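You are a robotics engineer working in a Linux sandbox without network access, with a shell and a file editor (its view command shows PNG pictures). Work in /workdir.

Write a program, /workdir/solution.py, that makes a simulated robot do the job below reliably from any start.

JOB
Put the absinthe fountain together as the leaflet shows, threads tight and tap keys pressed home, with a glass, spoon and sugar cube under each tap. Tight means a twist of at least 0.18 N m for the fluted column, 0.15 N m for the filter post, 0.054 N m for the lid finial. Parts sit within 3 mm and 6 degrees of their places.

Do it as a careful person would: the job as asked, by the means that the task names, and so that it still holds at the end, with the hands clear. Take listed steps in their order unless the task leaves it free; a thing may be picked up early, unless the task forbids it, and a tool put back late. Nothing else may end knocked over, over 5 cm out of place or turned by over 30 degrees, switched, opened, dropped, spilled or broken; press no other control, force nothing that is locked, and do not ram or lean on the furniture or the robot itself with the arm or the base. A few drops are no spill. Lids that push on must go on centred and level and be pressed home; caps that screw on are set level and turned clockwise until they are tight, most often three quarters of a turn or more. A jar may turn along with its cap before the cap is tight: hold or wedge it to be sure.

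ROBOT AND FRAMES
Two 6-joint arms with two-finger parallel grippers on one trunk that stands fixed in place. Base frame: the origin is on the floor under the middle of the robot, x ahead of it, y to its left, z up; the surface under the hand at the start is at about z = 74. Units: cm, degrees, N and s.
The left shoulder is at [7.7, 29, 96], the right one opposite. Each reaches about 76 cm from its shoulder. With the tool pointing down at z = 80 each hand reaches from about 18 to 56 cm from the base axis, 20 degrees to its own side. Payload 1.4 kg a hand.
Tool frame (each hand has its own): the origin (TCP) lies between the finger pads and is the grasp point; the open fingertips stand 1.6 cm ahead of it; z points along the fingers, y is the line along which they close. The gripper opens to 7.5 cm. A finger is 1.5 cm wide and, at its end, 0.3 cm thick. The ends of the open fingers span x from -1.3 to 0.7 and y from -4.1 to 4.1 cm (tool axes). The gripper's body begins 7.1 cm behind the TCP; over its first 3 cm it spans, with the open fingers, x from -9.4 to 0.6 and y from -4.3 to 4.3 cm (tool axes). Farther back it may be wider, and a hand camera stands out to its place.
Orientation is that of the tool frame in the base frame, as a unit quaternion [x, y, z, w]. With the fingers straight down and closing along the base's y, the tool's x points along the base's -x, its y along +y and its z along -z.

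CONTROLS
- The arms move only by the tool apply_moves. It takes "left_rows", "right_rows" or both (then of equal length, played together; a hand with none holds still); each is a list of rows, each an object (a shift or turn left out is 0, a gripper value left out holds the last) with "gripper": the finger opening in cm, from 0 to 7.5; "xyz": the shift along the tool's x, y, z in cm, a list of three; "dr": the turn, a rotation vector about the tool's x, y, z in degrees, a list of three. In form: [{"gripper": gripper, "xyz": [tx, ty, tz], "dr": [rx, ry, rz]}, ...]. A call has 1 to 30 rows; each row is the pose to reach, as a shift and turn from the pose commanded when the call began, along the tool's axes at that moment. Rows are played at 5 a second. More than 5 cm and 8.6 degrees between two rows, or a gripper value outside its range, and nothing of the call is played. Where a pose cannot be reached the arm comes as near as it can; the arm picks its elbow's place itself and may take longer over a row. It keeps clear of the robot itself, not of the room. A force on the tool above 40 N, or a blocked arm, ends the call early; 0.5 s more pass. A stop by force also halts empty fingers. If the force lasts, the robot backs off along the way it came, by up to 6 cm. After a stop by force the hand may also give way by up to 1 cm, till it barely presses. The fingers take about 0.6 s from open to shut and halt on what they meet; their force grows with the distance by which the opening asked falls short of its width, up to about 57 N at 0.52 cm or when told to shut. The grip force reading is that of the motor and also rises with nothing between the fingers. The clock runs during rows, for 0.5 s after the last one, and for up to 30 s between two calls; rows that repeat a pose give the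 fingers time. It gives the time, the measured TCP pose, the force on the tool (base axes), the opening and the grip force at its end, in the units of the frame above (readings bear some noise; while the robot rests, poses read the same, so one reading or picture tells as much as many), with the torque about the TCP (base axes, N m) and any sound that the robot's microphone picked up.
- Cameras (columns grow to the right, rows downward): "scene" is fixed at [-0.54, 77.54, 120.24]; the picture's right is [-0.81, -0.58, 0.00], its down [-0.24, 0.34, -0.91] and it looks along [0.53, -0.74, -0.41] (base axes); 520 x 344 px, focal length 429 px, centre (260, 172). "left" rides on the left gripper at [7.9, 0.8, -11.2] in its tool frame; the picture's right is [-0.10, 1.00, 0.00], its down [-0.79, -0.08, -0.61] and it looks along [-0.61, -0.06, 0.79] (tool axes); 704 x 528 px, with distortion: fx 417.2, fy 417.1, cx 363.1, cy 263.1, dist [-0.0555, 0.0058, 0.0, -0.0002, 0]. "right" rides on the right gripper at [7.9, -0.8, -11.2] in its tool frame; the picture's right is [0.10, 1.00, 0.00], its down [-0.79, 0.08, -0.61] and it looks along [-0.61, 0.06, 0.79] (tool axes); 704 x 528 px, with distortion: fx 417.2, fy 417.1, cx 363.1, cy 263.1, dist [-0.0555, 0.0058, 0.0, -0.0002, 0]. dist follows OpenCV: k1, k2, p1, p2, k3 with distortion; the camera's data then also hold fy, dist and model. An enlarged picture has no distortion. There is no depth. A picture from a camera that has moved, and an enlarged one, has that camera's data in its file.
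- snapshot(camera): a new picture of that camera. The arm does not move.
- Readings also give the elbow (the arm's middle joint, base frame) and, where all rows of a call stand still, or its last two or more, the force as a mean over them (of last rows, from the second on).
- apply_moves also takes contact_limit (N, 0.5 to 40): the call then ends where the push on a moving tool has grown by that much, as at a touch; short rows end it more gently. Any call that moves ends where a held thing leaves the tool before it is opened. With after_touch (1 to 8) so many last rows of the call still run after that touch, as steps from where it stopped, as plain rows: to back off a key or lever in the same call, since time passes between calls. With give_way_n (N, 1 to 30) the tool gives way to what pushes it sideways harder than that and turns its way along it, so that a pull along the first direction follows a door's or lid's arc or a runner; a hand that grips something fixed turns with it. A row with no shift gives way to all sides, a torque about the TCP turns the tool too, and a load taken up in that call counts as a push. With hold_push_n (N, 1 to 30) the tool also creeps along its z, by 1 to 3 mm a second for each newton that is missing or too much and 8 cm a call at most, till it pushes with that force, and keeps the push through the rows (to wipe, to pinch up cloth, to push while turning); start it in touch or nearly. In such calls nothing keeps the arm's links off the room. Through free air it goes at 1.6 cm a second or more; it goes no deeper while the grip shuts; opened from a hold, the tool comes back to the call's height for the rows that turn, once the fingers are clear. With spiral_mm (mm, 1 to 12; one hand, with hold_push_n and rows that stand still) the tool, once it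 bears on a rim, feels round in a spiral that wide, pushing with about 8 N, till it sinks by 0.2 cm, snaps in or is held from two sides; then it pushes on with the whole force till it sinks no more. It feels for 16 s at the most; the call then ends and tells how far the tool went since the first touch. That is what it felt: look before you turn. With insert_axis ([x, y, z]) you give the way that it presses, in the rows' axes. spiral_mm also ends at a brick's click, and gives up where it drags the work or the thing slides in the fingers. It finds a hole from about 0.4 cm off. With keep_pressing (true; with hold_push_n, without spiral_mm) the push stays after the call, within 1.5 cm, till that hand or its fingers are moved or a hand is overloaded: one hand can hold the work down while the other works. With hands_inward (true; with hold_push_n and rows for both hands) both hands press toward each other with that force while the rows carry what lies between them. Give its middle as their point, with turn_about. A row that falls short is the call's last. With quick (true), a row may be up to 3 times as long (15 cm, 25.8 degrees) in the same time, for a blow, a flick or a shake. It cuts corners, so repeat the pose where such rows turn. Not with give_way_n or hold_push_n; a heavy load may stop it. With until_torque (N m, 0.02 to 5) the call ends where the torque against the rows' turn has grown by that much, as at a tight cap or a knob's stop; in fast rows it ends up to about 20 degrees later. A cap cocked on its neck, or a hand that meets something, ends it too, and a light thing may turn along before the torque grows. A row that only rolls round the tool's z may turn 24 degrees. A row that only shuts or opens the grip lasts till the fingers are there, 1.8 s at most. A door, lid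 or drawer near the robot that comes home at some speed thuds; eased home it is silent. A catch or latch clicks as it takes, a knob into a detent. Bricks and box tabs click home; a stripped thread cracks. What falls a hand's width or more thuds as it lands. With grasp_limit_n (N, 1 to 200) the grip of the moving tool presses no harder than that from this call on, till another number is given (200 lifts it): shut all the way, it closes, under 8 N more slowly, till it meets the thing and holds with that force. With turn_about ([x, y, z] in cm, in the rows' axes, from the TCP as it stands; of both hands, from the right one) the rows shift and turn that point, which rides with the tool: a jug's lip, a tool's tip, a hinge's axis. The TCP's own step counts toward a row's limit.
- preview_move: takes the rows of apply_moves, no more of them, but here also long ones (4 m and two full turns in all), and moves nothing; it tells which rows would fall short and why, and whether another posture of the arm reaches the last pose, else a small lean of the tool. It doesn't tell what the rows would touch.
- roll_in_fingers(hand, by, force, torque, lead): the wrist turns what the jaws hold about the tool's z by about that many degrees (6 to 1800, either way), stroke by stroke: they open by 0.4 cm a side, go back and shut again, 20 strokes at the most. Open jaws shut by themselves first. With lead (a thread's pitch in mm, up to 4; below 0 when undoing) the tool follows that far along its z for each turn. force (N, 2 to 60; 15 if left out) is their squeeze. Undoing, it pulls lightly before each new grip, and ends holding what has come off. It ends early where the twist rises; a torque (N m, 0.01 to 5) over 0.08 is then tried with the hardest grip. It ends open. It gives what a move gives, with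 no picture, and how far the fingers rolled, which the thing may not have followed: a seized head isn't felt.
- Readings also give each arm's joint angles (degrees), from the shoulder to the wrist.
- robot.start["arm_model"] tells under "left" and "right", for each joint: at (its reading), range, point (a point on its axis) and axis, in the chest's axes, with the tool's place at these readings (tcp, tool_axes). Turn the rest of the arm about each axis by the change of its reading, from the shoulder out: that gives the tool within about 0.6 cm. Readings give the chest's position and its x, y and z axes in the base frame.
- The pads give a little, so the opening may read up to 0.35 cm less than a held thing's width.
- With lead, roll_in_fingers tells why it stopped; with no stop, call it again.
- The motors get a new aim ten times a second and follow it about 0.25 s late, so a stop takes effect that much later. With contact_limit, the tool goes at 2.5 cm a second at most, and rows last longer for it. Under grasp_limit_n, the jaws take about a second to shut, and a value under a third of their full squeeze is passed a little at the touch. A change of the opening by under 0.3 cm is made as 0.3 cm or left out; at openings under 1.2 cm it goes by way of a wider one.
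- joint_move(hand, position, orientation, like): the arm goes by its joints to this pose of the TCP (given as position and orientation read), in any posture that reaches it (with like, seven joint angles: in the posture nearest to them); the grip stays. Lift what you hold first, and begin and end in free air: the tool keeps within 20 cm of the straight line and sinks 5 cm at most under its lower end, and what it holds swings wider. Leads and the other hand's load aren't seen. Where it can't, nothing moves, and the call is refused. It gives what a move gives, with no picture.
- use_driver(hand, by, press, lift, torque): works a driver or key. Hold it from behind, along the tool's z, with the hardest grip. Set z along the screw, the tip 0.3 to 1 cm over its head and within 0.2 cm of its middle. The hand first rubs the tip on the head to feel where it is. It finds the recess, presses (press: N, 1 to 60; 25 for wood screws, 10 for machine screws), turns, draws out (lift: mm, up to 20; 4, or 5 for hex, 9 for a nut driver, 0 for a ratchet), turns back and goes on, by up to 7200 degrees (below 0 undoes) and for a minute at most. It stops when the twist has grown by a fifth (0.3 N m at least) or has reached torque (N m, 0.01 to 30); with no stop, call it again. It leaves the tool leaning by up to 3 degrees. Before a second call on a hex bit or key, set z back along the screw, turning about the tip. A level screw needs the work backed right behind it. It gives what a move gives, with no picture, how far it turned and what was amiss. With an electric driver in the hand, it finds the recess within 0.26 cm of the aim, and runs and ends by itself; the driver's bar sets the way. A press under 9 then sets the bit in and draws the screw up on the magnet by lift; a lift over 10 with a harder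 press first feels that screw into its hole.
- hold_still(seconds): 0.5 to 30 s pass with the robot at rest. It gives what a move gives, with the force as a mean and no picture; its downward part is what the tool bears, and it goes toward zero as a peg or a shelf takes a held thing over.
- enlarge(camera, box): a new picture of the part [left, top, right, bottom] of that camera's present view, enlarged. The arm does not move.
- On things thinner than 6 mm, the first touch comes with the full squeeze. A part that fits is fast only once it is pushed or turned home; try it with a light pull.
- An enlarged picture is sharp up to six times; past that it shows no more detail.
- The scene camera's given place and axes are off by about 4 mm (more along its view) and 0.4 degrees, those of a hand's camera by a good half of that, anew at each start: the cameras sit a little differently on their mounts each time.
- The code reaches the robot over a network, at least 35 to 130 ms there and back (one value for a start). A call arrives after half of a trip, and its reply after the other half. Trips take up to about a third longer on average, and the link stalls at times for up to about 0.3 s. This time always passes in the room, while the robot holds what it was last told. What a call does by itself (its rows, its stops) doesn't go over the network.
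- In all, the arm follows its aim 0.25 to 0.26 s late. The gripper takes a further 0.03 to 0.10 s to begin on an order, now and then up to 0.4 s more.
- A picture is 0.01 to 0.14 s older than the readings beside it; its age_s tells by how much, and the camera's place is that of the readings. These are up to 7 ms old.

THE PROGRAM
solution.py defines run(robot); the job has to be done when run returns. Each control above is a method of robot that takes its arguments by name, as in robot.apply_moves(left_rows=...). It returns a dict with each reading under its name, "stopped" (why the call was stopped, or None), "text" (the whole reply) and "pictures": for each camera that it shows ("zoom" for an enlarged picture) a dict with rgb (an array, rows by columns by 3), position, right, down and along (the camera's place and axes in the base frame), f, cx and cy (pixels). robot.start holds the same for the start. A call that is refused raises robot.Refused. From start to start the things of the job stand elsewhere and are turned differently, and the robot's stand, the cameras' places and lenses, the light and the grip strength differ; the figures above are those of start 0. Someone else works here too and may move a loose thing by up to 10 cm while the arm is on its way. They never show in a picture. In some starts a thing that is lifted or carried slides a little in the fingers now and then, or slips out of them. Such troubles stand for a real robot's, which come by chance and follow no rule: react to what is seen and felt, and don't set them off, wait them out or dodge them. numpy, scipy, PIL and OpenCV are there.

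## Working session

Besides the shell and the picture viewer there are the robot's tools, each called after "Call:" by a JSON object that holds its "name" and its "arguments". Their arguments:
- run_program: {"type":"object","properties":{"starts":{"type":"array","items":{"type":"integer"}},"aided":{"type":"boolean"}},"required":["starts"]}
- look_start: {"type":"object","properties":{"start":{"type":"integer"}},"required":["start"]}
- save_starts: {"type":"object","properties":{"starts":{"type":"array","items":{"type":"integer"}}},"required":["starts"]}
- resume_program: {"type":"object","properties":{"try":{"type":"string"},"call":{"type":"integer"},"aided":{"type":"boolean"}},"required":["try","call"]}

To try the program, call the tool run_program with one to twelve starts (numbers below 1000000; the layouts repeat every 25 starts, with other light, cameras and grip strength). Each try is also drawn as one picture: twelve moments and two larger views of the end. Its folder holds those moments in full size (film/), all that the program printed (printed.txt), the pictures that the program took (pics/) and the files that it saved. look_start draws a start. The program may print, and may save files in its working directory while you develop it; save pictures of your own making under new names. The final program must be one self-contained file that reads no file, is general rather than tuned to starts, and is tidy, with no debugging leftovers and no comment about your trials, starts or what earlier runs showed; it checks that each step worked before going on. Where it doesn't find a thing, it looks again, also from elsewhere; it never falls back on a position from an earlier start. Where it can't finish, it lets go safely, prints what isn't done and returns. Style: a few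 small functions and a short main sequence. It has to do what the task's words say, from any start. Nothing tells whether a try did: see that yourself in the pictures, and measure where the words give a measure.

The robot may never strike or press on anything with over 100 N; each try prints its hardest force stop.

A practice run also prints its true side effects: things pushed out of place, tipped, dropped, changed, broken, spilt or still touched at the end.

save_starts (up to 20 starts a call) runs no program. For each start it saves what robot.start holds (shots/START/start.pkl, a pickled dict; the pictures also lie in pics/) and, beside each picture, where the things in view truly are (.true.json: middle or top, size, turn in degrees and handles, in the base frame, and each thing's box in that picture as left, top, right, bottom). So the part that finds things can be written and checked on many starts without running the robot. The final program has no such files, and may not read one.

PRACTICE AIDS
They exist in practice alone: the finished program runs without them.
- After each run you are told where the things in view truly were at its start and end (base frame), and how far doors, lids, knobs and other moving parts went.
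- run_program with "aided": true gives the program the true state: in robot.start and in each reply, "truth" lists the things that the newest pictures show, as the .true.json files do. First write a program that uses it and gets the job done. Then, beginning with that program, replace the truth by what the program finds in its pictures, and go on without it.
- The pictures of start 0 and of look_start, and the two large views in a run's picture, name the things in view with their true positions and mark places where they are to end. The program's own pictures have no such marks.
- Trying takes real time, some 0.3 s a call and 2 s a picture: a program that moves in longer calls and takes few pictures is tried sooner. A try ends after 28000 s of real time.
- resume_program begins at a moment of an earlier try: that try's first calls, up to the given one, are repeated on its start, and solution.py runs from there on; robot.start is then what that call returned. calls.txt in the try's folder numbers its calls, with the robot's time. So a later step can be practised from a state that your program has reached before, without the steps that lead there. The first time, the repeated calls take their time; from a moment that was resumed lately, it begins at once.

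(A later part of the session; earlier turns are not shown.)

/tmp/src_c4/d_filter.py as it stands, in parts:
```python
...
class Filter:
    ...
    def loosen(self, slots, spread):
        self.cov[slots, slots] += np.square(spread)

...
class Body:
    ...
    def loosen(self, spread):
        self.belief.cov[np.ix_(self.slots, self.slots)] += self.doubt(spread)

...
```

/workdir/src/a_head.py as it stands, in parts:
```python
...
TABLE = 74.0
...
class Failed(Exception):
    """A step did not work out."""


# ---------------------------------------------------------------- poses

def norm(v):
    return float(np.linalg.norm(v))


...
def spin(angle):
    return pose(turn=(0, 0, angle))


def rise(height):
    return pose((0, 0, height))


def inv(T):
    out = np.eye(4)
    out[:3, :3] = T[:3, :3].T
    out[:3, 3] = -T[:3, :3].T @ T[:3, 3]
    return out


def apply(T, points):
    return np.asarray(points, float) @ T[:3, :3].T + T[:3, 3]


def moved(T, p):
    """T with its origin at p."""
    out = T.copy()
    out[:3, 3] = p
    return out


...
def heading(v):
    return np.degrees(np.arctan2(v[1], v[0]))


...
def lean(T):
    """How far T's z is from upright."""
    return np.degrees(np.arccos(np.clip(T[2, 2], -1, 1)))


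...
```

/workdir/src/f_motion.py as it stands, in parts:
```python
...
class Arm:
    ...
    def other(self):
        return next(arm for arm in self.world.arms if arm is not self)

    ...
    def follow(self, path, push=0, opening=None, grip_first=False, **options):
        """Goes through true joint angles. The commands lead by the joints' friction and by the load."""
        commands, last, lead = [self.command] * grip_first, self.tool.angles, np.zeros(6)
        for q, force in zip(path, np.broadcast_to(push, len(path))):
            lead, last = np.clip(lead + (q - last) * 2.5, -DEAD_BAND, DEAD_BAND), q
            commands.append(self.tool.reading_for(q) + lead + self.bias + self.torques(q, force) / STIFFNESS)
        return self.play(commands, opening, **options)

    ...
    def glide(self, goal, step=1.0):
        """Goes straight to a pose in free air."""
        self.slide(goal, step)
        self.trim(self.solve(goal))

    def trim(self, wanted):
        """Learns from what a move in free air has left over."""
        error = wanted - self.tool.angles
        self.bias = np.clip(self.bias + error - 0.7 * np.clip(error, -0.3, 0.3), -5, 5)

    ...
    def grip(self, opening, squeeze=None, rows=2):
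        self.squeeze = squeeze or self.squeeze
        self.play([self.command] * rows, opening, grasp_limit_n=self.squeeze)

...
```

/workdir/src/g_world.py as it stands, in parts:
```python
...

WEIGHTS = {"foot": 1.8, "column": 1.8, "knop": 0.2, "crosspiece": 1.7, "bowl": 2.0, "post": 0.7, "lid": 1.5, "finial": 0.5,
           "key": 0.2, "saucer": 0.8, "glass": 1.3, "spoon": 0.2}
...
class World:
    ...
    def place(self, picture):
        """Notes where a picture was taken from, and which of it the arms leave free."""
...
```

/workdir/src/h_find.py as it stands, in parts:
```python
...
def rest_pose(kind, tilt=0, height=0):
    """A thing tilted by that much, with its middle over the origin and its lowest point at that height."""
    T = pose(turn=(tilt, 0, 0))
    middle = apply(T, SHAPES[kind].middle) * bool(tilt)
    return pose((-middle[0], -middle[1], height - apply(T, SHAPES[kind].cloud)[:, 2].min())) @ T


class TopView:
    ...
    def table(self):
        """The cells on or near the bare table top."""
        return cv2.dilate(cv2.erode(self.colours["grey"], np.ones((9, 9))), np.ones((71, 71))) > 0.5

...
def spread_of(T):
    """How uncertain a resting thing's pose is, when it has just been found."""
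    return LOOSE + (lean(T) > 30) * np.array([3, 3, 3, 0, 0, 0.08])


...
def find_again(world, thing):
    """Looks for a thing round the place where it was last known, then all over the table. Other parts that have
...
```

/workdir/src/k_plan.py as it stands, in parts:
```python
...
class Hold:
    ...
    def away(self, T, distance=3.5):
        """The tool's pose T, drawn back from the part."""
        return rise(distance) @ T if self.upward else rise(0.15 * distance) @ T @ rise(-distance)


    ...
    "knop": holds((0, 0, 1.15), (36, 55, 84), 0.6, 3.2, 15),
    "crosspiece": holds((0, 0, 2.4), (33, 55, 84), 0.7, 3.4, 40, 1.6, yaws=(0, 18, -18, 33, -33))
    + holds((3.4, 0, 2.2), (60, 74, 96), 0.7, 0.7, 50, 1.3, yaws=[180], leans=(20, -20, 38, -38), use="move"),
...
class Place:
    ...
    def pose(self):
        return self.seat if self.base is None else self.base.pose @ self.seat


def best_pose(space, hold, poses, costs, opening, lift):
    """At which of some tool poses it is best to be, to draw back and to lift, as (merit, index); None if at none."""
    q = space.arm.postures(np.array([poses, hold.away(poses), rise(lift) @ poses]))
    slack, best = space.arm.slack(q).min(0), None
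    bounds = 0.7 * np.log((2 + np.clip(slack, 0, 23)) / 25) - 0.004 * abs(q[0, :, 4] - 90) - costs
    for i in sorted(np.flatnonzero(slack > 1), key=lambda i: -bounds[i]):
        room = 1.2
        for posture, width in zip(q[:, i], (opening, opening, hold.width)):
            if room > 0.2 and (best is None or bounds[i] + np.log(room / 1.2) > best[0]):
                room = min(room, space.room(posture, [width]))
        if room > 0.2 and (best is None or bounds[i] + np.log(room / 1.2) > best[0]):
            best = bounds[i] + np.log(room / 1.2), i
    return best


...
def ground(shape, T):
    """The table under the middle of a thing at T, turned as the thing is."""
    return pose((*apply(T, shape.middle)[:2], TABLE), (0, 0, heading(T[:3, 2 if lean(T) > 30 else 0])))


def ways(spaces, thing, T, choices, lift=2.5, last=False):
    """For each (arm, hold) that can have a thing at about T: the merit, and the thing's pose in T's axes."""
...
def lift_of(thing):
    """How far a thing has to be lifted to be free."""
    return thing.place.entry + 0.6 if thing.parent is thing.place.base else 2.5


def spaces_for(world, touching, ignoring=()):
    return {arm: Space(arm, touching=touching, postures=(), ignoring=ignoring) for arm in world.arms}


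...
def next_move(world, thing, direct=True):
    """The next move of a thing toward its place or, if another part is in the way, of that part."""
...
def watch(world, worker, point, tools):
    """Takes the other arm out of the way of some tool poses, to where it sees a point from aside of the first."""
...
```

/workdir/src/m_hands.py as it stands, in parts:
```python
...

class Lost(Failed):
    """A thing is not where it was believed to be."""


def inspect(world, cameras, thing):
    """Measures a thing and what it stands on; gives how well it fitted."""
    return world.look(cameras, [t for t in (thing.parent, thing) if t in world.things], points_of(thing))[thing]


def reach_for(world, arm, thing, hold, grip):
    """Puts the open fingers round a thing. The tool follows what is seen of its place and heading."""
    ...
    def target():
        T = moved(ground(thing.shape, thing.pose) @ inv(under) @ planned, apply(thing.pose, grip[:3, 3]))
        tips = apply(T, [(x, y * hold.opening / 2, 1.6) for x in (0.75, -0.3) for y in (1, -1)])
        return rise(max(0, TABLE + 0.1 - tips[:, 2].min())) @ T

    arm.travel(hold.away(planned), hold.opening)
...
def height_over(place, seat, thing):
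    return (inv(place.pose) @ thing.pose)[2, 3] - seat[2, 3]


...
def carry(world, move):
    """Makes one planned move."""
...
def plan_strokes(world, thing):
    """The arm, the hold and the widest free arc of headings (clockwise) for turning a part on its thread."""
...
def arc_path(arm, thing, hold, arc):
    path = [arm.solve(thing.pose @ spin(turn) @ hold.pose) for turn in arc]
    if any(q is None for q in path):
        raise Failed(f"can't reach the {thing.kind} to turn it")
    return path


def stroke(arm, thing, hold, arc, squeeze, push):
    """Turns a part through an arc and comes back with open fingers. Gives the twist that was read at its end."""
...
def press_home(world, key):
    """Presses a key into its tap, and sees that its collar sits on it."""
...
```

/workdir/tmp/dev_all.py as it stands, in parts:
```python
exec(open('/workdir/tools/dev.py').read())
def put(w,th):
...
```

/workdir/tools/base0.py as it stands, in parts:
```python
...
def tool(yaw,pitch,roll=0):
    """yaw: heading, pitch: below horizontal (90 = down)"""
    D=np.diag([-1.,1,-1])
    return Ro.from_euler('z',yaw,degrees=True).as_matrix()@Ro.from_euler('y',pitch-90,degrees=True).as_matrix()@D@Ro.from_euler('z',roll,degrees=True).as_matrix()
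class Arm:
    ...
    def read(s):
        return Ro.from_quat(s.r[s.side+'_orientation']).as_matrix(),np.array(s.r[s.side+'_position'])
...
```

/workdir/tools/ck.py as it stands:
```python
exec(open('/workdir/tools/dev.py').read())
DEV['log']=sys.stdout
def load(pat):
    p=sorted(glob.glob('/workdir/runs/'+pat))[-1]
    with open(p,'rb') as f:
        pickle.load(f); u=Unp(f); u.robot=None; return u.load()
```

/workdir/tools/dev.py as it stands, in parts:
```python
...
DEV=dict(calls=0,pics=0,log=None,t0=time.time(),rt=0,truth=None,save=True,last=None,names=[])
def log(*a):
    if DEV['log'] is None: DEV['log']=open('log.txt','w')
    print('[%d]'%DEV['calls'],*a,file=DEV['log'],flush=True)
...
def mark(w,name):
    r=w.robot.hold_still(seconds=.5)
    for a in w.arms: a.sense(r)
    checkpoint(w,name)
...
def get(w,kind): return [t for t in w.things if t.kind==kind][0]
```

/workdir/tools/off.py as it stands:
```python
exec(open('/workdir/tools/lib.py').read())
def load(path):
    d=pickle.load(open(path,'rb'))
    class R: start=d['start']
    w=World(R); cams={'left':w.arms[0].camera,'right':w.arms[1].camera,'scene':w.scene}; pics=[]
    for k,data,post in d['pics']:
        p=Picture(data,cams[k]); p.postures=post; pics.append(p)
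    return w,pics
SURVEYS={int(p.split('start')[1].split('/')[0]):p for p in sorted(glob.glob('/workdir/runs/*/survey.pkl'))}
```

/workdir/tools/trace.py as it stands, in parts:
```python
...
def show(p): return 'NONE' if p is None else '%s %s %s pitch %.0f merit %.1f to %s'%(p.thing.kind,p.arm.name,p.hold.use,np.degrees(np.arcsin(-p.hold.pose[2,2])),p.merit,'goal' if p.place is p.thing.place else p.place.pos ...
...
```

View /workdir/start0/pics/000_scene.png

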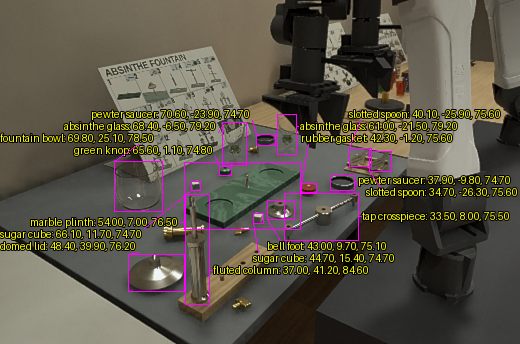

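```bash
cd /workdir; tail -40 runs/023_start2/log.txt | cut -c1-200; tail -5 runs/023_start2/calls.txt | cut -c1-400; cat runs/023_start2/printed.txt | tail -5; ls runs/023_start2 runs/023_start2/ov | tail -30
```

```text
[536]   see left finial 0.71 n=176 shift [-0.   -0.   -0.08] turn 0.2
[538] slide left miss [-0.04 -0.12  0.17] 0.4deg (0.7,) F[ 2.9 -1.   0.3]
[539] CHECKPOINT finialtight
[539] plan_move key left grab pitch 60 merit -4.9 to [34.   11.45 75.01]
[540] travel right to [38.3  -8.46 95.44] miss [-0.07  0.12 -0.05] 0.1deg
[542] travel left to [34.44 41.95 79.56] miss [-0.04 -0.31  0.03] 0.6deg
[543]   see left key 0.72 n=160 shift [-0.13  0.03 -0.06] turn 10.8
[544]   see right key 0.72 n=121 shift [0.02 0.08 0.01] turn 1.3
[545] slide left miss [-0.05 -0.07  0.06] 0.7deg (1.0,) F[-1.2 -1.5  1.4]
[546]   see left key 0.75 n=158 shift [ 0.03 -0.   -0.03] turn 0.3
[547] slide left miss [0.08 0.11 0.1 ] 0.4deg (1.0,) F[-6.3 -3.2  4.4]
[548] slide left miss [0.1  0.02 0.12] 0.3deg (1.0,) F[-0.3 -0.6  0.7]
[549] slide left miss [-0.03  0.03  0.02] 0.5deg (1.0,) F[-0.3  0.5  1.1]
[550] TEXT stopped in row 1 (left hand): the held thing left the tool; the commanded pose is now the measured one
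[550] grip FAILED stopped in row 1 (left hand): the held thing left the tool; the commanded pose is now the measured one
[550] carry FAILED stopped in row 1 (left hand): the held thing left the tool; the commanded pose is now the measured one
[550] Traceback (most recent call last):
  File "<string>", line 90, in run
  File "solution.py", line 20, in run
    while w.loose: put(w,w.loose[0])
                   ~~~^^^^^^^^^^^^^^
  File "solution.py", line 5, in put
    try: carry(w,m)
         ~~~~~^^^^^
  File "<string>", line 71, in g
  File "/workdir/src/m_hands.py", line 133, in carry
    pick(world, move)
    ~~~~^^^^^^^^^^^^^
  File "<string>", line 16, in pick
  File "/workdir/src/m_hands.py", line 43, in pick
    arm.grip(0, hold.squeeze)
    ~~~~~~~~^^^^^^^^^^^^^^^^^
  File "<string>", line 71, in g
  File "/workdir/src/f_motion.py", line 135, in grip
    self.play([self.command] * rows, opening, grasp_limit_n=self.squeeze)
    ~~~~~~~~~^^^^^^^^^^^^^^^^^^^^^^^^^^^^^^^^^^^^^^^^^^^^^^^^^^^^^^^^^^^^
  File "/workdir/src/f_motion.py", line 90, in play
    raise Failed(reply["stopped"])
<run_path>.Failed: stopped in row 1 (left hand): the held thing left the tool; the commanded pose is now the measured one

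546 1201.8 s enlarge
547 1203.3 s apply_moves
548 1204.3 s apply_moves
549 1205.2 s apply_moves
550 1208.2 s apply_moves
resumed 021_start2/ck_post_355.pkl
ck posttight 430; lid left fit pitch 42 merit -0.1 to goal; ck lid 459; finial right fit pitch -0 merit -0.3 to goal; ck finial 491; ck finialtight 539; key left grab pitch 60 merit -4.9 to [34.   11.45 75.01]; FAILED stopped in row 1 (left hand): the held thing left the tool; the commanded pose is now the measured one
calls 550 pics 53 real 953 robot 890
0482.jpg
0482.pkl
0483.jpg
0483.pkl
0489.jpg
0489.pkl
0490.jpg
0490.pkl
0495.jpg
0495.pkl
0496.jpg
0496.pkl
0499.jpg
0499.pkl
0508.jpg
0508.pkl
0515.jpg
0515.pkl
0522.jpg
0522.pkl
0529.jpg
0529.pkl
0536.jpg
0536.pkl
0543.jpg
0543.pkl
0544.jpg
0544.pkl
0546.jpg
0546.pkl
```

```bash
cd /workdir; cat tools/mont.py | head -20; python3 - <<'E'
import cv2,numpy as np
a=[cv2.resize(cv2.imread('runs/023_start2/ov/%04d.jpg'%n),(528,396)) for n in (543,544,546)]
import glob
f=sorted(glob.glob('runs/023_start2/film/*')); print(f[-4:])
cv2.imwrite('tmp/m.jpg',np.hstack(a))
E
```

```text
import sys, cv2, numpy as np
# usage: mont.py out cols scale files...
out, cols, sc = sys.argv[1], int(sys.argv[2]), float(sys.argv[3])
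ims=[]
for f in sys.argv[4:]:
    im=cv2.imread(f)
    im=cv2.resize(im,None,fx=sc,fy=sc,interpolation=cv2.INTER_CUBIC if sc>1 else cv2.INTER_AREA)
    cv2.putText(im,f.split('/')[-1][:-4],(3,12),0,0.4,(0,255,255),1)
    ims.append(im)
h=max(i.shape[0] for i in ims); w=max(i.shape[1] for i in ims)
rows=(len(ims)+cols-1)//cols
M=np.zeros((rows*h,cols*w,3),np.uint8)
for k,i in enumerate(ims):
    M[k//cols*h:k//cols*h+i.shape[0],k%cols*w:k%cols*w+i.shape[1]]=i
cv2.imwrite(out,M)
['runs/023_start2/film/08_981s.png', 'runs/023_start2/film/09_1088s.png', 'runs/023_start2/film/10_1149s.png', 'runs/023_start2/film/11_1208s.png']
```

View /workdir/tmp/m.jpg

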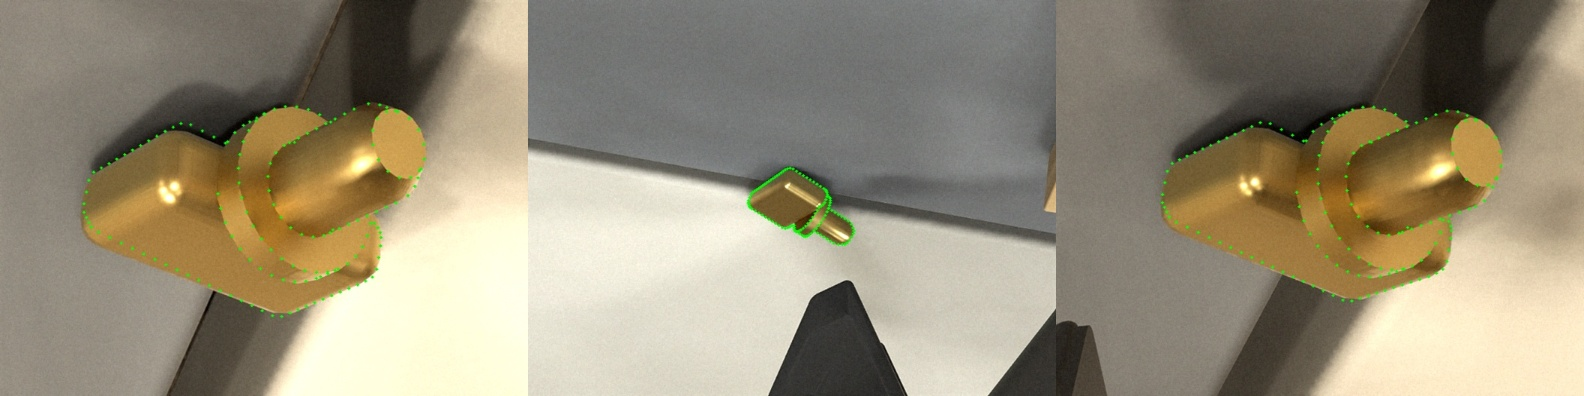

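```bash
cd /workdir; export OMP_NUM_THREADS=1 OPENBLAS_NUM_THREADS=1; cat > tmp/k1.py <<'E'
exec(open('/workdir/tools/ck.py').read())
w=load('023_start2/ck_finialtight*')
print('plinth',w.plinth.position,heading(w.plinth.pose[:3,0]))
for t in w.loose: print(t.kind,t.position,'lean %.0f'%lean(t.pose),'head %.0f'%heading(t.pose[:3,2]),'->',t.place.pose[:3,3])
for thing in w.loose[:2]:
    goal=thing.place
    choices = list(itertools.product(w.arms, HOLDS[thing.kind]))
    start = ways(spaces_for(w, [thing, thing.parent]), thing, thing.pose, choices, lift_of(thing))
    end = ways(spaces_for(w, [thing, goal.base]), thing, goal.pose,[key for key in choices if key[1].use == "fit"], goal.entry + 0.5, True)
    P=lambda h:round(np.degrees(np.arcsin(-h.pose[2,2])))
    print('start',[(a.name[0],h.use,P(h),round(v[0],1)) for (a,h),v in start.items() if h.use!='grab'], len(start))
    print('end',[(a.name[0],h.use,P(h),round(v[0],1)) for (a,h),v in end.items()])
E
python3 tmp/k1.py
```

```text
plinth [48.94  2.34 74.  ] 90.25269280217594
key [35.29 43.34 75.14] lean 111 head -23 -> [48.85 12.29 92.02]
key [37.2   2.   75.44] lean 118 head 74 -> [49.08 -7.71 92.01]
saucer [ 63.32 -19.9   73.92] lean 0 head -175 -> [48.9  12.34 75.3 ]
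saucer [ 45.93 -21.74  73.99] lean 0 head 130 -> [48.99 -7.66 75.3 ]
glass [62.92 -1.01 73.88] lean 0 head -168 -> [ 63.32 -19.9   74.22]
glass [ 59.93 -30.78  73.9 ] lean 0 head -149 -> [ 45.92 -21.74  74.29]
spoon [ 36.07 -24.05  75.49] lean 0 head 164 -> [62.9  -1.01 84.38]
spoon [ 30.68 -24.13  75.51] lean 0 head 158 -> [ 59.93 -30.78  84.4 ]
sugar [57.85 15.01 73.91] lean 1 head -155 -> [ 36.07 -24.05  75.69]
sugar [ 59.08 -13.77  73.95] lean 0 head -138 -> [ 30.68 -24.13  75.71]
start [] 98
end [('l', 'fit', 0, np.float64(-0.6)), ('l', 'fit', 8, np.float64(-0.2)), ('l', 'fit', 14, np.float64(-0.3)), ('l', 'fit', 18, np.float64(-0.3)), ('r', 'fit', -10, np.float64(-1.2)), ('r', 'fit', 0, np.float64(-0.7)), ('r', 'fit', 8, np.float64(-0.7)), ('r', 'fit', 14, np.float64(-0.6)), ('r', 'fit', 18, np.float64(-0.5))]
start [] 150
end [('l', 'fit', 0, np.float64(-0.5)), ('l', 'fit', 8, np.float64(-0.5)), ('l', 'fit', 14, np.float64(-0.4)), ('l', 'fit', 18, np.float64(-0.4)), ('r', 'fit', 0, np.float64(-0.5)), ('r', 'fit', 8, np.float64(-0.2)), ('r', 'fit', 14, np.float64(-0.3)), ('r', 'fit', 18, np.float64(-0.3))]
```

```bash
cd /workdir; export OMP_NUM_THREADS=1 OPENBLAS_NUM_THREADS=1; cat > tmp/k2.py <<'E'
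exec(open('/workdir/tools/lib.py').read())
for n in (543,544,546):
    d=pickle.load(open('runs/023_start2/ov/%04d.pkl'%n,'rb'))
    for f in d['fits']:
        T=d['pose']@f[1]; c=apply(T,SHAPES['key'].cloud); print(n,f[0],T[:3,3],'lean %.1f'%lean(T),'x tilt %.1f'%np.degrees(np.arcsin(T[2,0])),'low %.2f'%c[:,2].min(), 'paddle mid',apply(T,(0,0,2.25)))
for tilt in (100,104,106,108,110):
    T=rest_pose('key',tilt); c=apply(T,SHAPES['key'].cloud); print(tilt,T[:3,3],apply(T,(0,0,2.25)),apply(T,[(0,-.7,1.5),(0,-.7,1.2),(0,-.3,2.87)])[:,2])
D=pickle.load(open('tmp/detS.pkl','rb')); print(type(D), list(D)[:3] if isinstance(D,dict) else D[:1])
E
python3 tmp/k2.py; cat tmp/det.py; cat tmp/plan.py
```

```text
543 key [35.2  43.21 75.02] lean 103.9 x tilt 4.9 low 73.98 paddle mid [37.24 42.43 74.47]
544 key [35.22 43.23 75.01] lean 103.8 x tilt 3.6 low 73.99 paddle mid [37.26 42.45 74.47]
546 key [35.23 43.25 75.03] lean 103.7 x tilt 3.6 low 74.02 paddle mid [37.27 42.46 74.5 ]
100 [0.   1.47 0.92] [ 0.   -0.74  0.53] [-0.03  0.02  0.12]
104 [0.   1.45 1.01] [ 0.   -0.73  0.46] [-0.03  0.04  0.02]
106 [0.   1.43 1.08] [ 0.   -0.73  0.46] [-0.01  0.08  0.  ]
108 [0.   1.42 1.17] [ 0.   -0.72  0.48] [0.04 0.14 0.  ]
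110 [0.   1.4  1.26] [ 0.   -0.71  0.49] [0.09 0.2  0.  ]
exec(open('/workdir/tools/off.py').read())
import sys
for s in map(int,sys.argv[1:]):
    w,pics=load(SURVEYS[s]); t=time.time()
    take_stock(w,pics[:20]); tr=truth(s%25); out=''
    pl=w.things[0].pose; T0=[T for k,T in tr if k=='plinth'][0]; 
    if abs(wrap(heading(pl[:,0])-heading(T0[:,0])))>90: T0=T0@spin(180)
    C=T0@inv(pl)
    for th in w.things[1:]:
        d=[norm((T[:3,3]-apply(C,th.position))[:2]) for k,T in tr if k==th.kind]
        out+=' %s %.2f%s'%(th.kind[:5],th.fit,'/%.1f'%min(d) if d else '')
    print(s,'%.0fs'%(time.time()-t),out)
    pickle.dump([(t.kind,t.pose) for t in w.things],open(f'tmp/det{s}.pkl','wb'))
    ims=[]
    for th in w.things:
        if th.kind in('plinth','saucer','knop','sugar','gasket'): continue
        for p in pics[:20]: w.place(p)
        c=apply(th.pose,th.shape.middle); v=best_views(pics[:20],th.shape,th.pose,1)
        if not v: continue
        p=v[0]; u=p.project(apply(inv(p.pose),c)); r=min(300,int(th.shape.radius*1.25*p.f/norm(p.pose[:3,3]-c))); sc=130/(2*r)
        im=bgr(p,sc); overlay(im,p,th.shape,inv(p.pose)@th.pose,sc=sc); ims.append(cv2.getRectSubPix(im,(130,130),tuple(map(float,u*sc))))
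    cv2.imwrite(f'tmp/det{s}.png',vcat([hcat(ims[:8]),hcat(ims[8:])]))
exec(open('/workdir/tools/off.py').read())
import sys
def stock(s):
    w,pics=load(SURVEYS[s]); w.recall(pics[0].postures)
    for k,T in pickle.load(open(f'tmp/det{s}.pkl','rb')): w.things.append(Body(w.belief,k,T,np.zeros(6)))
    pl=w.plinth=w.things[0]
    if pl.pose[1,0]<0: pl.local=pl.local@spin(180)
    w.top=table_top(w.things); assign_places(w)
    return w
def show(p,th): return ('' if p.thing is th else '[%s]'%p.thing.kind)+'%s%s'%(p.arm.name[0],'G' if p.hold.use=='grab' else '%.0f'%np.degrees(np.arcsin(-p.hold.pose[2,2])))+('/%.0f'%p.merit if p.merit<(-2 if p.place is th.place else -6) else '')+('' if p.place is th.place else '>')
def go(s,upto=None):
    w=stock(s); t=time.time(); out='EARLY'
    for th in w.loose:
        if shut_off(w,th):
            out+=' '+th.kind+':'
            for n in range(3):
                p=next_move(w,th,False)
                if p is None: out+='NONE'; break
                out+=show(p,th); p.thing.parent,p.thing.local=p.place.base,p.place.seat
                if p.thing is th: break
    out+=' | %.0fs'%(time.time()-t)
    for i,th in enumerate(list(w.loose)):
        o=''
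        if i==upto: return w,th,th.place
        for n in range(5):
            p=next_move(w,th)
            if p is None: o+='NONE'; break
            o+=show(p,th)
            if p.place is th.place: break
            p.thing.parent,p.thing.local=p.place.base,p.place.seat
        if len(o)>3: out+=' %d%s:'%(i,th.kind[:4])+o
        th.parent,th.local=th.place.base,th.place.seat; w.loose.remove(th)
    print(s,'%.0fs'%(time.time()-t),out,flush=True)
if __name__=='__main__':
  for s in map(int,sys.argv[1:]): go(s)Traceback (most recent call last):
  File "/workdir/tmp/k2.py", line 8, in <module>
    D=pickle.load(open('tmp/detS.pkl','rb')); print(type(D), list(D)[:3] if isinstance(D,dict) else D[:1])
                  ~~~~^^^^^^^^^^^^^^^^^^^^^
FileNotFoundError: [Errno 2] No such file or directory: 'tmp/detS.pkl'
```

```bash
cd /workdir; python3 - <<'E'
import re
p='src/k_plan.py'; s=open(p).read()
s=s.replace('''def best_pose(space, hold, poses, costs, opening, lift):
    """At which of some tool poses it is best to be, to draw back and to lift, as (merit, index); None if at none."""
''','''def over_table(T, opening):
    """Tool poses, raised a little where the fingertips would meet the table."""
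    tips = np.array([(x, y * opening / 2, 1.6, 1) for x in (0.75, -0.3) for y in (1, -1)])
    out = T.copy()
    out[..., 2, 3] += np.clip(TABLE + 0.1 - (T[..., 2, :] @ tips.T).min(-1), 0, 0.3)
    return out


def best_pose(space, hold, poses, costs, opening, lift):
    """At which of some tool poses it is best to be, to draw back and to lift, as (merit, index); None if at none."""
    poses = over_table(poses, opening)
''')
open(p,'w').write(s)
p='src/m_hands.py'; s=open(p).read()
s=s.replace('''        T = moved(ground(thing.shape, thing.pose) @ inv(under) @ planned, apply(thing.pose, grip[:3, 3]))
        tips = apply(T, [(x, y * hold.opening / 2, 1.6) for x in (0.75, -0.3) for y in (1, -1)])
        return rise(max(0, TABLE + 0.1 - tips[:, 2].min())) @ T
''','''        T = ground(thing.shape, thing.pose) @ inv(under) @ planned
        return over_table(moved(T, apply(thing.pose, grip[:3, 3])), hold.opening)
''')
s=s.replace('''class Lost(Failed):
    """A thing is not where it was believed to be."""


''','')
s=s.replace('''    arm.grip(0, hold.squeeze)
    if not hold.fits''','''    with contextlib.suppress(Lost):  # the thing may swing round as the fingers shut
        arm.grip(0, hold.squeeze)
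    arm.grip(0, rows=1)
    if not hold.fits''')
open(p,'w').write(s)
p='src/a_head.py'; s=open(p).read()
s=s.replace('''    """A step did not work out."""
''','''    """A step did not work out."""


class Lost(Failed):
    """A thing is not where it was believed to be."""
''')
open(p,'w').write(s)
p='src/f_motion.py'; s=open(p).read()
s=s.replace('''                raise Failed(reply["stopped"])''','''                raise (Lost if "left the tool" in reply["stopped"] else Failed)(reply["stopped"])''')
open(p,'w').write(s)
p='src/g_world.py'; s=open(p).read()
s=s.replace('"lid": 1.5','"lid": 1.1')
open(p,'w').write(s)
E
cat > solution.py <<'E'
exec(open('/workdir/tools/dev.py').read())
def yaws(w,tag):
    w.robot.snapshot(camera='scene')
    d={t['name'].split()[-1]:t for t in DEV['truth']}
    log('YAW',tag,' '.join('%s %s'%(k,d[k]['yaw']) for k in ('plinth','foot','column','knop','crosspiece','gasket','bowl') if k in d), d.get('bowl',{}).get('centre'))
@guard
def run(w):
    thing=get(w,'post'); thing.local=rise(-.2)@thing.local
    place=thing.place; yaws(w,'start')
    arm, hold, arc = plan_strokes(w, thing)
    tools = [thing.pose @ spin(turn) @ hold.pose for turn in np.roll(np.linspace(arc[0], arc[-1], 5), 3)]
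    watch(w, arm, thing.position, tools + [hold.away(T) for T in tools])
    arm.hold = hold
    reach_for(w, arm, thing, hold, spin(arc[len(arc) // 2]) @ hold.pose)
    arm.follow(arc_path(arm, thing, hold, arc[len(arc) // 2::-1]), 0, hold.width + 0.8, True)
    gap=height_over(place, np.eye(4), thing)
    for n,sq in enumerate([12]*21+[20]*3+[28]*3+[40]*3):
        stroke(arm, thing, hold, arc, sq, 1)
        thing.local = rise(-min(max(gap, 0), .125 * (arc[0] - arc[-1]) / 360)) @ thing.local
        if n%3==2:
            thing.put(place.base, rise(height_over(place, np.eye(4), thing)) @ place.seat, [0.3, 0.3, 0, 0.03, 0.03, 0.1])
            inspect(w, [arm.other.camera, arm.camera], thing); gap=height_over(place, np.eye(4), thing)
        if n%3==2 or n>12: yaws(w,'%d %d'%(n,sq))
        if n==20: mark(w,'rundown')
    arm.follow(arc_path(arm, thing, hold, arc[:len(arc) // 2 + 1]))
    arm.glide(hold.away(arm.tool.pose), 0.7); mark(w,'posttight')
E
```

```text
(no output)
```

Call:
{"name": "resume_program", "arguments": {"try": "021_start2", "call": 355, "aided": true}}

```text
start 2: the program ran to its end; ended at 1005 s after 115 calls; force stops 0; side effects: none; picture: runs/024_start2/film.png
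truly, at the start (base frame, cm): marble plinth middle [49.0, 2.0, 76.5], turned -90.0 degrees; bell foot middle [39.1, 22.1, 75.1], turned -3.0 degrees; green knop middle [30.5, 12.4, 74.8], turned -57.0 degrees; tap crosspiece middle [29.4, -6.8, 75.5], turned -102.0 degrees; rubber gasket middle [36.9, -3.0, 75.6], turned -84.0 degrees; fountain bowl middle [63.5, 29.4, 78.5], turned 107.0 degrees; domed lid middle [43.0, 32.7, 76.2], turned -86.0 degrees; pewter saucer middle [46.0, -22.0, 74.7], turned -33.0 degrees; absinthe glass middle [63.0, -1.4, 79.2], turned 75.0 degrees; slotted spoon middle [30.7, -27.1, 75.6], turned -89.0 degrees; sugar cube middle [59.1, -14.1, 74.7], turned -16.0 degrees; pewter saucer middle [63.3, -20.2, 74.7], turned -87.0 degrees; absinthe glass middle [59.9, -31.1, 79.2], turned 143.0 degrees; slotted spoon middle [36.1, -27.1, 75.6], turned -89.0 degrees; sugar cube middle [57.9, 14.6, 74.7], turned -135.0 degrees; fluted column middle [28.5, 34.4, 84.6], turned -86.0 degrees
truly, at the end (base frame, cm): marble plinth middle [49.0, 2.0, 76.5], turned -90.0 degrees; bell foot middle [48.9, 1.9, 76.7], turned -25.0 degrees; green knop middle [48.9, 1.9, 89.4], turned -87.0 degrees; tap crosspiece middle [49.0, 1.9, 91.7], turned -102.0 degrees; rubber gasket middle [48.9, 1.9, 93.4], turned -96.0 degrees; fountain bowl middle [48.9, 2.0, 98.2], turned 63.0 degrees; domed lid middle [43.0, 32.7, 76.2], turned -86.0 degrees; pewter saucer middle [46.0, -22.0, 74.7], turned -33.0 degrees; absinthe glass middle [63.0, -1.4, 79.2], turned 75.0 degrees; slotted spoon middle [30.7, -27.1, 75.6], turned -89.0 degrees; sugar cube middle [59.1, -14.1, 74.7], turned -16.0 degrees; pewter saucer middle [63.3, -20.2, 74.7], turned -87.0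 degrees; absinthe glass middle [59.9, -31.1, 79.2], turned 143.0 degrees; slotted spoon middle [36.1, -27.1, 75.6], turned -89.0 degrees; sugar cube middle [57.9, 14.6, 74.7], turned -135.0 degrees; fluted column middle [49.0, 2.0, 86.6], turned 155.0 degrees
resumed 021_start2/ck_post_355.pkl
ck rundown 434; ck posttight 470; calls 470 pics 45 real 576 robot 572
```

```bash
cd /workdir; grep -E "YAW|stroke " runs/024_start2/log.txt | cut -c1-160
```

```text
[356] YAW start plinth -90.0 foot -25.0 column 159.0 knop -78.0 crosspiece -90.0 gasket -81.0 bowl 81.0 [48.9, 2.0, 98.2]
[367] stroke Tz 0.11 h 0.649
[369] stroke Tz 0.00 h 0.610
[371] stroke Tz 0.03 h 0.570
[374] YAW 2 12 plinth -90.0 foot -25.0 column 159.0 knop -78.0 crosspiece -90.0 gasket -81.0 bowl 81.0 [48.9, 2.0, 98.2]
[376] stroke Tz 0.02 h 0.551
[378] stroke Tz 0.10 h 0.511
[380] stroke Tz -0.02 h 0.472
[383] YAW 5 12 plinth -90.0 foot -25.0 column 159.0 knop -78.0 crosspiece -90.0 gasket -81.0 bowl 81.0 [48.9, 2.0, 98.2]
[385] stroke Tz 0.09 h 0.428
[387] stroke Tz -0.01 h 0.389
[389] stroke Tz 0.04 h 0.349
[392] YAW 8 12 plinth -90.0 foot -25.0 column 159.0 knop -78.0 crosspiece -90.0 gasket -81.0 bowl 81.0 [48.9, 2.0, 98.2]
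[394] stroke Tz 0.02 h 0.328
[396] stroke Tz 0.11 h 0.288
[398] stroke Tz 0.08 h 0.249
[401] YAW 11 12 plinth -90.0 foot -25.0 column 159.0 knop -78.0 crosspiece -90.0 gasket -81.0 bowl 81.0 [48.9, 2.0, 98.2]
[403] stroke Tz -0.01 h 0.205
[405] stroke Tz 0.00 h 0.165
[406] YAW 13 12 plinth -90.0 foot -25.0 column 159.0 knop -78.0 crosspiece -90.0 gasket -81.0 bowl 81.0 [48.9, 2.0, 98.2]
[408] stroke Tz 0.03 h 0.126
[411] YAW 14 12 plinth -90.0 foot -25.0 column 159.0 knop -78.0 crosspiece -90.0 gasket -81.0 bowl 81.0 [48.9, 2.0, 98.2]
[413] stroke Tz 0.00 h 0.104
[414] YAW 15 12 plinth -90.0 foot -25.0 column 159.0 knop -78.0 crosspiece -90.0 gasket -81.0 bowl 81.0 [48.9, 2.0, 98.2]
[416] stroke Tz 0.11 h 0.064
[417] YAW 16 12 plinth -90.0 foot -25.0 column 159.0 knop -78.0 crosspiece -90.0 gasket -81.0 bowl 81.0 [48.9, 2.0, 98.2]
[419] stroke Tz 0.04 h 0.024
[422] YAW 17 12 plinth -90.0 foot -25.0 column 159.0 knop -78.0 crosspiece -90.0 gasket -81.0 bowl 81.0 [48.9, 2.0, 98.2]
[424] stroke Tz 0.12 h -0.006
[425] YAW 18 12 plinth -90.0 foot -25.0 column 159.0 knop -78.0 crosspiece -90.0 gasket -81.0 bowl 81.0 [48.9, 2.0, 98.2]
[427] stroke Tz 0.06 h -0.006
[428] YAW 19 12 plinth -90.0 foot -25.0 column 159.0 knop -79.0 crosspiece -91.0 gasket -82.0 bowl 80.0 [48.9, 2.0, 98.2]
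[430] stroke Tz 0.07 h -0.006
[433] YAW 20 12 plinth -90.0 foot -25.0 column 159.0 knop -79.0 crosspiece -91.0 gasket -83.0 bowl 79.0 [48.9, 2.0, 98.2]
[436] stroke Tz 0.09 h -0.063
[437] YAW 21 20 plinth -90.0 foot -25.0 column 159.0 knop -80.0 crosspiece -92.0 gasket -84.0 bowl 78.0 [48.9, 2.0, 98.2]
[439] stroke Tz 0.09 h -0.063
[440] YAW 22 20 plinth -90.0 foot -25.0 column 159.0 knop -80.0 crosspiece -93.0 gasket -85.0 bowl 76.0 [48.9, 2.0, 98.2]
[442] stroke Tz 0.08 h -0.063
[445] YAW 23 20 plinth -90.0 foot -25.0 column 158.0 knop -81.0 crosspiece -94.0 gasket -86.0 bowl 75.0 [48.9, 2.0, 98.2]
[447] stroke Tz 0.15 h -0.055
[448] YAW 24 28 plinth -90.0 foot -25.0 column 158.0 knop -82.0 crosspiece -95.0 gasket -87.0 bowl 74.0 [48.9, 2.0, 98.2]
[450] stroke Tz 0.16 h -0.055
[451] YAW 25 28 plinth -90.0 foot -25.0 column 158.0 knop -83.0 crosspiece -96.0 gasket -89.0 bowl 72.0 [48.9, 2.0, 98.2]
[453] stroke Tz 0.24 h -0.055
[456] YAW 26 28 plinth -90.0 foot -25.0 column 157.0 knop -84.0 crosspiece -98.0 gasket -91.0 bowl 69.0 [48.9, 2.0, 98.2]
[458] stroke Tz 0.26 h -0.063
[459] YAW 27 40 plinth -90.0 foot -25.0 column 156.0 knop -85.0 crosspiece -99.0 gasket -93.0 bowl 67.0 [48.9, 2.0, 98.2]
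[461] stroke Tz 0.34 h -0.063
[462] YAW 28 40 plinth -90.0 foot -25.0 column 156.0 knop -86.0 crosspiece -101.0 gasket -95.0 bowl 65.0 [48.9, 2.0, 98.2]
[464] stroke Tz 0.21 h -0.063
[467] YAW 29 40 plinth -90.0 foot -25.0 column 155.0 knop -87.0 crosspiece -102.0 gasket -96.0 bowl 63.0 [48.9, 2.1, 98.2]
```

```bash
cd /workdir
cat > solution.py <<'E'
exec(open('/workdir/tools/dev.py').read())
def yaws(w,tag,names):
    w.robot.snapshot(camera='scene')
    d={t['name'].split()[-1]:t for t in DEV['truth']}
    log('YAW',tag,' '.join('%s %s'%(k,d[k]['yaw']) for k in names if k in d))
def setup(w,thing):
    arm, hold, arc = plan_strokes(w, thing)
    tools = [thing.pose @ spin(turn) @ hold.pose for turn in np.roll(np.linspace(arc[0], arc[-1], 5), 3)]
    watch(w, arm, thing.position, tools + [hold.away(T) for T in tools])
    arm.hold = hold
    reach_for(w, arm, thing, hold, spin(arc[len(arc) // 2]) @ hold.pose)
    arm.follow(arc_path(arm, thing, hold, arc[len(arc) // 2::-1]), 0, hold.width + 0.8, True)
    return arm,hold,arc
def height(w,arm,thing):
    place=thing.place
    thing.put(place.base, rise(height_over(place, np.eye(4), thing)) @ place.seat, [0.3, 0.3, 0, 0.03, 0.03, 0.1])
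    inspect(w, [arm.other.camera, arm.camera], thing); return height_over(place, np.eye(4), thing)
def post(w):
    thing=get(w,'post'); thing.local=rise(-.2)@thing.local
    arm,hold,arc=setup(w,thing); gap=height_over(thing.place, np.eye(4), thing)
    for n in range(23):
        path = arc_path(arm, thing, hold, arc); k=len(path)
        try: arm.follow(path[1:] + path[-1:], [1] * (len(path) - 2) + [0, 0], 0, True, grasp_limit_n=40, until_torque=.2 if n%2 or n>15 else .1)
        except Failed as e:
            k=int(np.argmin(np.linalg.norm(np.array(path)-arm.tool.angles,axis=1)))+1; log('STOP',n,k,len(path),DEV['last']['text'][:300].replace('\n',' / '))
        log('stroke',n,DEV['last'][arm.name+'_torque'],arm.opening)
        arm.follow(path[:k][::-1] + path[:1], 0, hold.width + 0.8, True); arm.trim(path[0])
        thing.local = rise(-min(max(gap, 0), .125 * (arc[0] - arc[k-1]) / 360)) @ thing.local
        if n%3==2: gap=height(w,arm,thing); log('gap',gap)
        if n>16: yaws(w,n,('column','knop','crosspiece','bowl'))
def finial(w):
    thing=get(w,'finial'); yaws(w,'start',('bowl','lid'))
    arm,hold,arc=setup(w,thing); gap=height_over(thing.place, np.eye(4), thing)
    for n,(sq,push) in enumerate([(18,1)]*14+[(18,4),(25,4),(25,8),(35,8)]):
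        stroke(arm, thing, hold, arc, sq, push)
        thing.local = rise(-min(max(gap, 0), .1 * (arc[0] - arc[-1]) / 360)) @ thing.local
        if n%3==2: gap=height(w,arm,thing)
        if n%3==2 or n>7: yaws(w,(n,sq,push),('crosspiece','bowl','lid'))
def put(w,th):
    for n in range(4):
        m=next_move(w,th); print(show(m),end='; ')
        try: carry(w,m)
        except Lost as e:
            print('LOST',e); mark(w,'lost'); find_again(w,m.thing); continue
        if m.place is th.place: break
        mark(w,'moved')
    w.loose.remove(th); mark(w,th.kind)
    if th.kind=='key': press_home(w,th); mark(w,'pressed')
@guard
def run(w):
    if DEV['calls']==355: return post(w)
    if DEV['calls']==491: return finial(w)
    c=get(w,'crosspiece'); c.loosen([0,0,8,0,0,0]); inspect(w,[w.scene,w.arms[0].camera,w.arms[1].camera],c)
    for k in w.things:
        if k.kind=='key':
            k.place.seat[2,3]=1.8; k.place.entry=1.2
            T=ground(k.shape,k.pose)@spin(90)@rest_pose('key',104); k.put(None,T,spread_of(T))
    while w.loose: put(w,w.loose[0])
E
```

```text
(no output)
```

Call:
{"name": "resume_program", "arguments": {"try": "023_start2", "call": 539, "aided": true}}

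```text
start 2: the program ran to its end; ended at 1414 s after 148 calls; force stops 0; side effects: af saucer1 is still touched; picture: runs/025_start2/film.png
truly, at the start (base frame, cm): marble plinth middle [49.0, 2.0, 76.5], turned -90.0 degrees; bell foot middle [39.1, 22.1, 75.1], turned -3.0 degrees; green knop middle [30.5, 12.4, 74.8], turned -57.0 degrees; tap crosspiece middle [29.4, -6.8, 75.5], turned -102.0 degrees; rubber gasket middle [36.9, -3.0, 75.6], turned -84.0 degrees; fountain bowl middle [63.5, 29.4, 78.5], turned 107.0 degrees; domed lid middle [43.0, 32.7, 76.2], turned -86.0 degrees; pewter saucer middle [46.0, -22.0, 74.7], turned -33.0 degrees; absinthe glass middle [63.0, -1.4, 79.2], turned 75.0 degrees; slotted spoon middle [30.7, -27.1, 75.6], turned -89.0 degrees; sugar cube middle [59.1, -14.1, 74.7], turned -16.0 degrees; pewter saucer middle [63.3, -20.2, 74.7], turned -87.0 degrees; absinthe glass middle [59.9, -31.1, 79.2], turned 143.0 degrees; slotted spoon middle [36.1, -27.1, 75.6], turned -89.0 degrees; sugar cube middle [57.9, 14.6, 74.7], turned -135.0 degrees; fluted column middle [28.5, 34.4, 84.6], turned -86.0 degrees
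truly, at the end (base frame, cm): marble plinth middle [49.0, 2.0, 76.5], turned -90.0 degrees; bell foot middle [48.9, 1.9, 76.7], turned -25.0 degrees; green knop middle [48.9, 1.9, 89.4], turned -84.0 degrees; tap crosspiece middle [49.0, 1.9, 91.7], turned -97.0 degrees; rubber gasket middle [48.9, 1.9, 93.4], turned -90.0 degrees; fountain bowl middle [48.9, 2.0, 98.2], turned 71.0 degrees; pewter saucer middle [46.0, -22.0, 74.7], turned -33.0 degrees; absinthe glass middle [63.0, -1.4, 79.2], turned 75.0 degrees; slotted spoon middle [30.7, -27.1, 75.6], turned -89.0 degrees; sugar cube middle [59.1, -14.1, 74.7], turned -16.0 degrees; pewter saucer middle [63.6, -20.2, 77.4], turned -87.0 degrees; absinthe glass middle [59.9, -31.1, 79.2], turned 143.0 degrees; slotted spoon middle [36.1, -27.1, 75.6], turned -89.0 degrees; sugar cube middle [57.9, 14.6, 74.7], turned -135.0 degrees; fluted column middle [49.0, 2.0, 86.6], turned 156.0 degrees; filter post middle [49.0, 2.0, 98.0], turned -168.0 degrees
resumed 023_start2/ck_finialtight_539.pkl
key left fit pitch 8 merit -0.9 to goal; ck key 580; ck pressed 597; key right fit pitch -18 merit -3.3 to [26.75  9.28 75.01]; ck moved 619; key left fit pitch -0 merit -0.6 to goal; ck key 657; ck pressed 671; saucer right fit pitch 42 merit -0.8 to goal; FAILED found no free way
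calls 687 pics 47 real 1073 robot 238
```

Call:
{"name": "resume_program", "arguments": {"try": "023_start2", "call": 491, "aided": true}}

```text
start 2: the program ran to its end; ended at 1216 s after 64 calls; force stops 0; side effects: none; picture: runs/026_start2/film.png
truly, at the start (base frame, cm): marble plinth middle [49.0, 2.0, 76.5], turned -90.0 degrees; bell foot middle [39.1, 22.1, 75.1], turned -3.0 degrees; green knop middle [30.5, 12.4, 74.8], turned -57.0 degrees; tap crosspiece middle [29.4, -6.8, 75.5], turned -102.0 degrees; rubber gasket middle [36.9, -3.0, 75.6], turned -84.0 degrees; fountain bowl middle [63.5, 29.4, 78.5], turned 107.0 degrees; domed lid middle [43.0, 32.7, 76.2], turned -86.0 degrees; pewter saucer middle [46.0, -22.0, 74.7], turned -33.0 degrees; absinthe glass middle [63.0, -1.4, 79.2], turned 75.0 degrees; slotted spoon middle [30.7, -27.1, 75.6], turned -89.0 degrees; sugar cube middle [59.1, -14.1, 74.7], turned -16.0 degrees; pewter saucer middle [63.3, -20.2, 74.7], turned -87.0 degrees; absinthe glass middle [59.9, -31.1, 79.2], turned 143.0 degrees; slotted spoon middle [36.1, -27.1, 75.6], turned -89.0 degrees; sugar cube middle [57.9, 14.6, 74.7], turned -135.0 degrees; fluted column middle [28.5, 34.4, 84.6], turned -86.0 degrees
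truly, at the end (base frame, cm): marble plinth middle [49.0, 2.0, 76.5], turned -90.0 degrees; bell foot middle [48.9, 1.9, 76.7], turned -25.0 degrees; green knop middle [48.9, 1.9, 89.4], turned -84.0 degrees; tap crosspiece middle [49.0, 1.9, 91.7], turned -97.0 degrees; rubber gasket middle [48.9, 1.9, 93.4], turned -90.0 degrees; fountain bowl middle [48.9, 2.0, 98.2], turned 71.0 degrees; domed lid middle [49.0, 2.0, 104.2], turned -148.0 degrees; pewter saucer middle [46.0, -22.0, 74.7], turned -33.0 degrees; absinthe glass middle [63.0, -1.4, 79.2], turned 75.0 degrees; slotted spoon middle [30.7, -27.1, 75.6], turned -89.0 degrees; sugar cube middle [59.1, -14.1, 74.7], turned -16.0 degrees; pewter saucer middle [63.3, -20.2, 74.7], turned -87.0 degrees; absinthe glass middle [59.9, -31.1, 79.2], turned 143.0 degrees; slotted spoon middle [36.1, -27.1, 75.6], turned -89.0 degrees; sugar cube middle [57.9, 14.6, 74.7], turned -135.0 degrees; fluted column middle [49.0, 2.0, 86.6], turned 156.0 degrees
resumed 023_start2/ck_finial_491.pkl
calls 555 pics 22 real 876 robot 416
```

Call:
{"name": "resume_program", "arguments": {"try": "021_start2", "call": 355, "aided": true}}

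```text
start 2: the program ran to its end; ended at 932 s after 74 calls; force stops 0; side effects: none; picture: runs/027_start2/film.png
truly, at the start (base frame, cm): marble plinth middle [49.0, 2.0, 76.5], turned -90.0 degrees; bell foot middle [39.1, 22.1, 75.1], turned -3.0 degrees; green knop middle [30.5, 12.4, 74.8], turned -57.0 degrees; tap crosspiece middle [29.4, -6.8, 75.5], turned -102.0 degrees; rubber gasket middle [36.9, -3.0, 75.6], turned -84.0 degrees; fountain bowl middle [63.5, 29.4, 78.5], turned 107.0 degrees; domed lid middle [43.0, 32.7, 76.2], turned -86.0 degrees; pewter saucer middle [46.0, -22.0, 74.7], turned -33.0 degrees; absinthe glass middle [63.0, -1.4, 79.2], turned 75.0 degrees; slotted spoon middle [30.7, -27.1, 75.6], turned -89.0 degrees; sugar cube middle [59.1, -14.1, 74.7], turned -16.0 degrees; pewter saucer middle [63.3, -20.2, 74.7], turned -87.0 degrees; absinthe glass middle [59.9, -31.1, 79.2], turned 143.0 degrees; slotted spoon middle [36.1, -27.1, 75.6], turned -89.0 degrees; sugar cube middle [57.9, 14.6, 74.7], turned -135.0 degrees; fluted column middle [28.5, 34.4, 84.6], turned -86.0 degrees
truly, at the end (base frame, cm): marble plinth middle [49.0, 2.0, 76.5], turned -90.0 degrees; bell foot middle [48.9, 1.9, 76.7], turned -25.0 degrees; green knop middle [48.9, 1.9, 89.4], turned -78.0 degrees; tap crosspiece middle [49.0, 1.9, 91.7], turned -90.0 degrees; rubber gasket middle [48.9, 1.9, 93.4], turned -81.0 degrees; fountain bowl middle [48.9, 2.0, 98.2], turned 81.0 degrees; domed lid middle [43.0, 32.7, 76.2], turned -86.0 degrees; pewter saucer middle [46.0, -22.0, 74.7], turned -33.0 degrees; absinthe glass middle [63.0, -1.4, 79.2], turned 75.0 degrees; slotted spoon middle [30.7, -27.1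, 75.6], turned -89.0 degrees; sugar cube middle [59.1, -14.1, 74.7], turned -16.0 degrees; pewter saucer middle [63.3, -20.2, 74.7], turned -87.0 degrees; absinthe glass middle [59.9, -31.1, 79.2], turned 143.0 degrees; slotted spoon middle [36.1, -27.1, 75.6], turned -89.0 degrees; sugar cube middle [57.9, 14.6, 74.7], turned -135.0 degrees; fluted column middle [49.0, 2.0, 86.6], turned 159.0 degrees
resumed 021_start2/ck_post_355.pkl
calls 429 pics 23 real 439 robot 437
```

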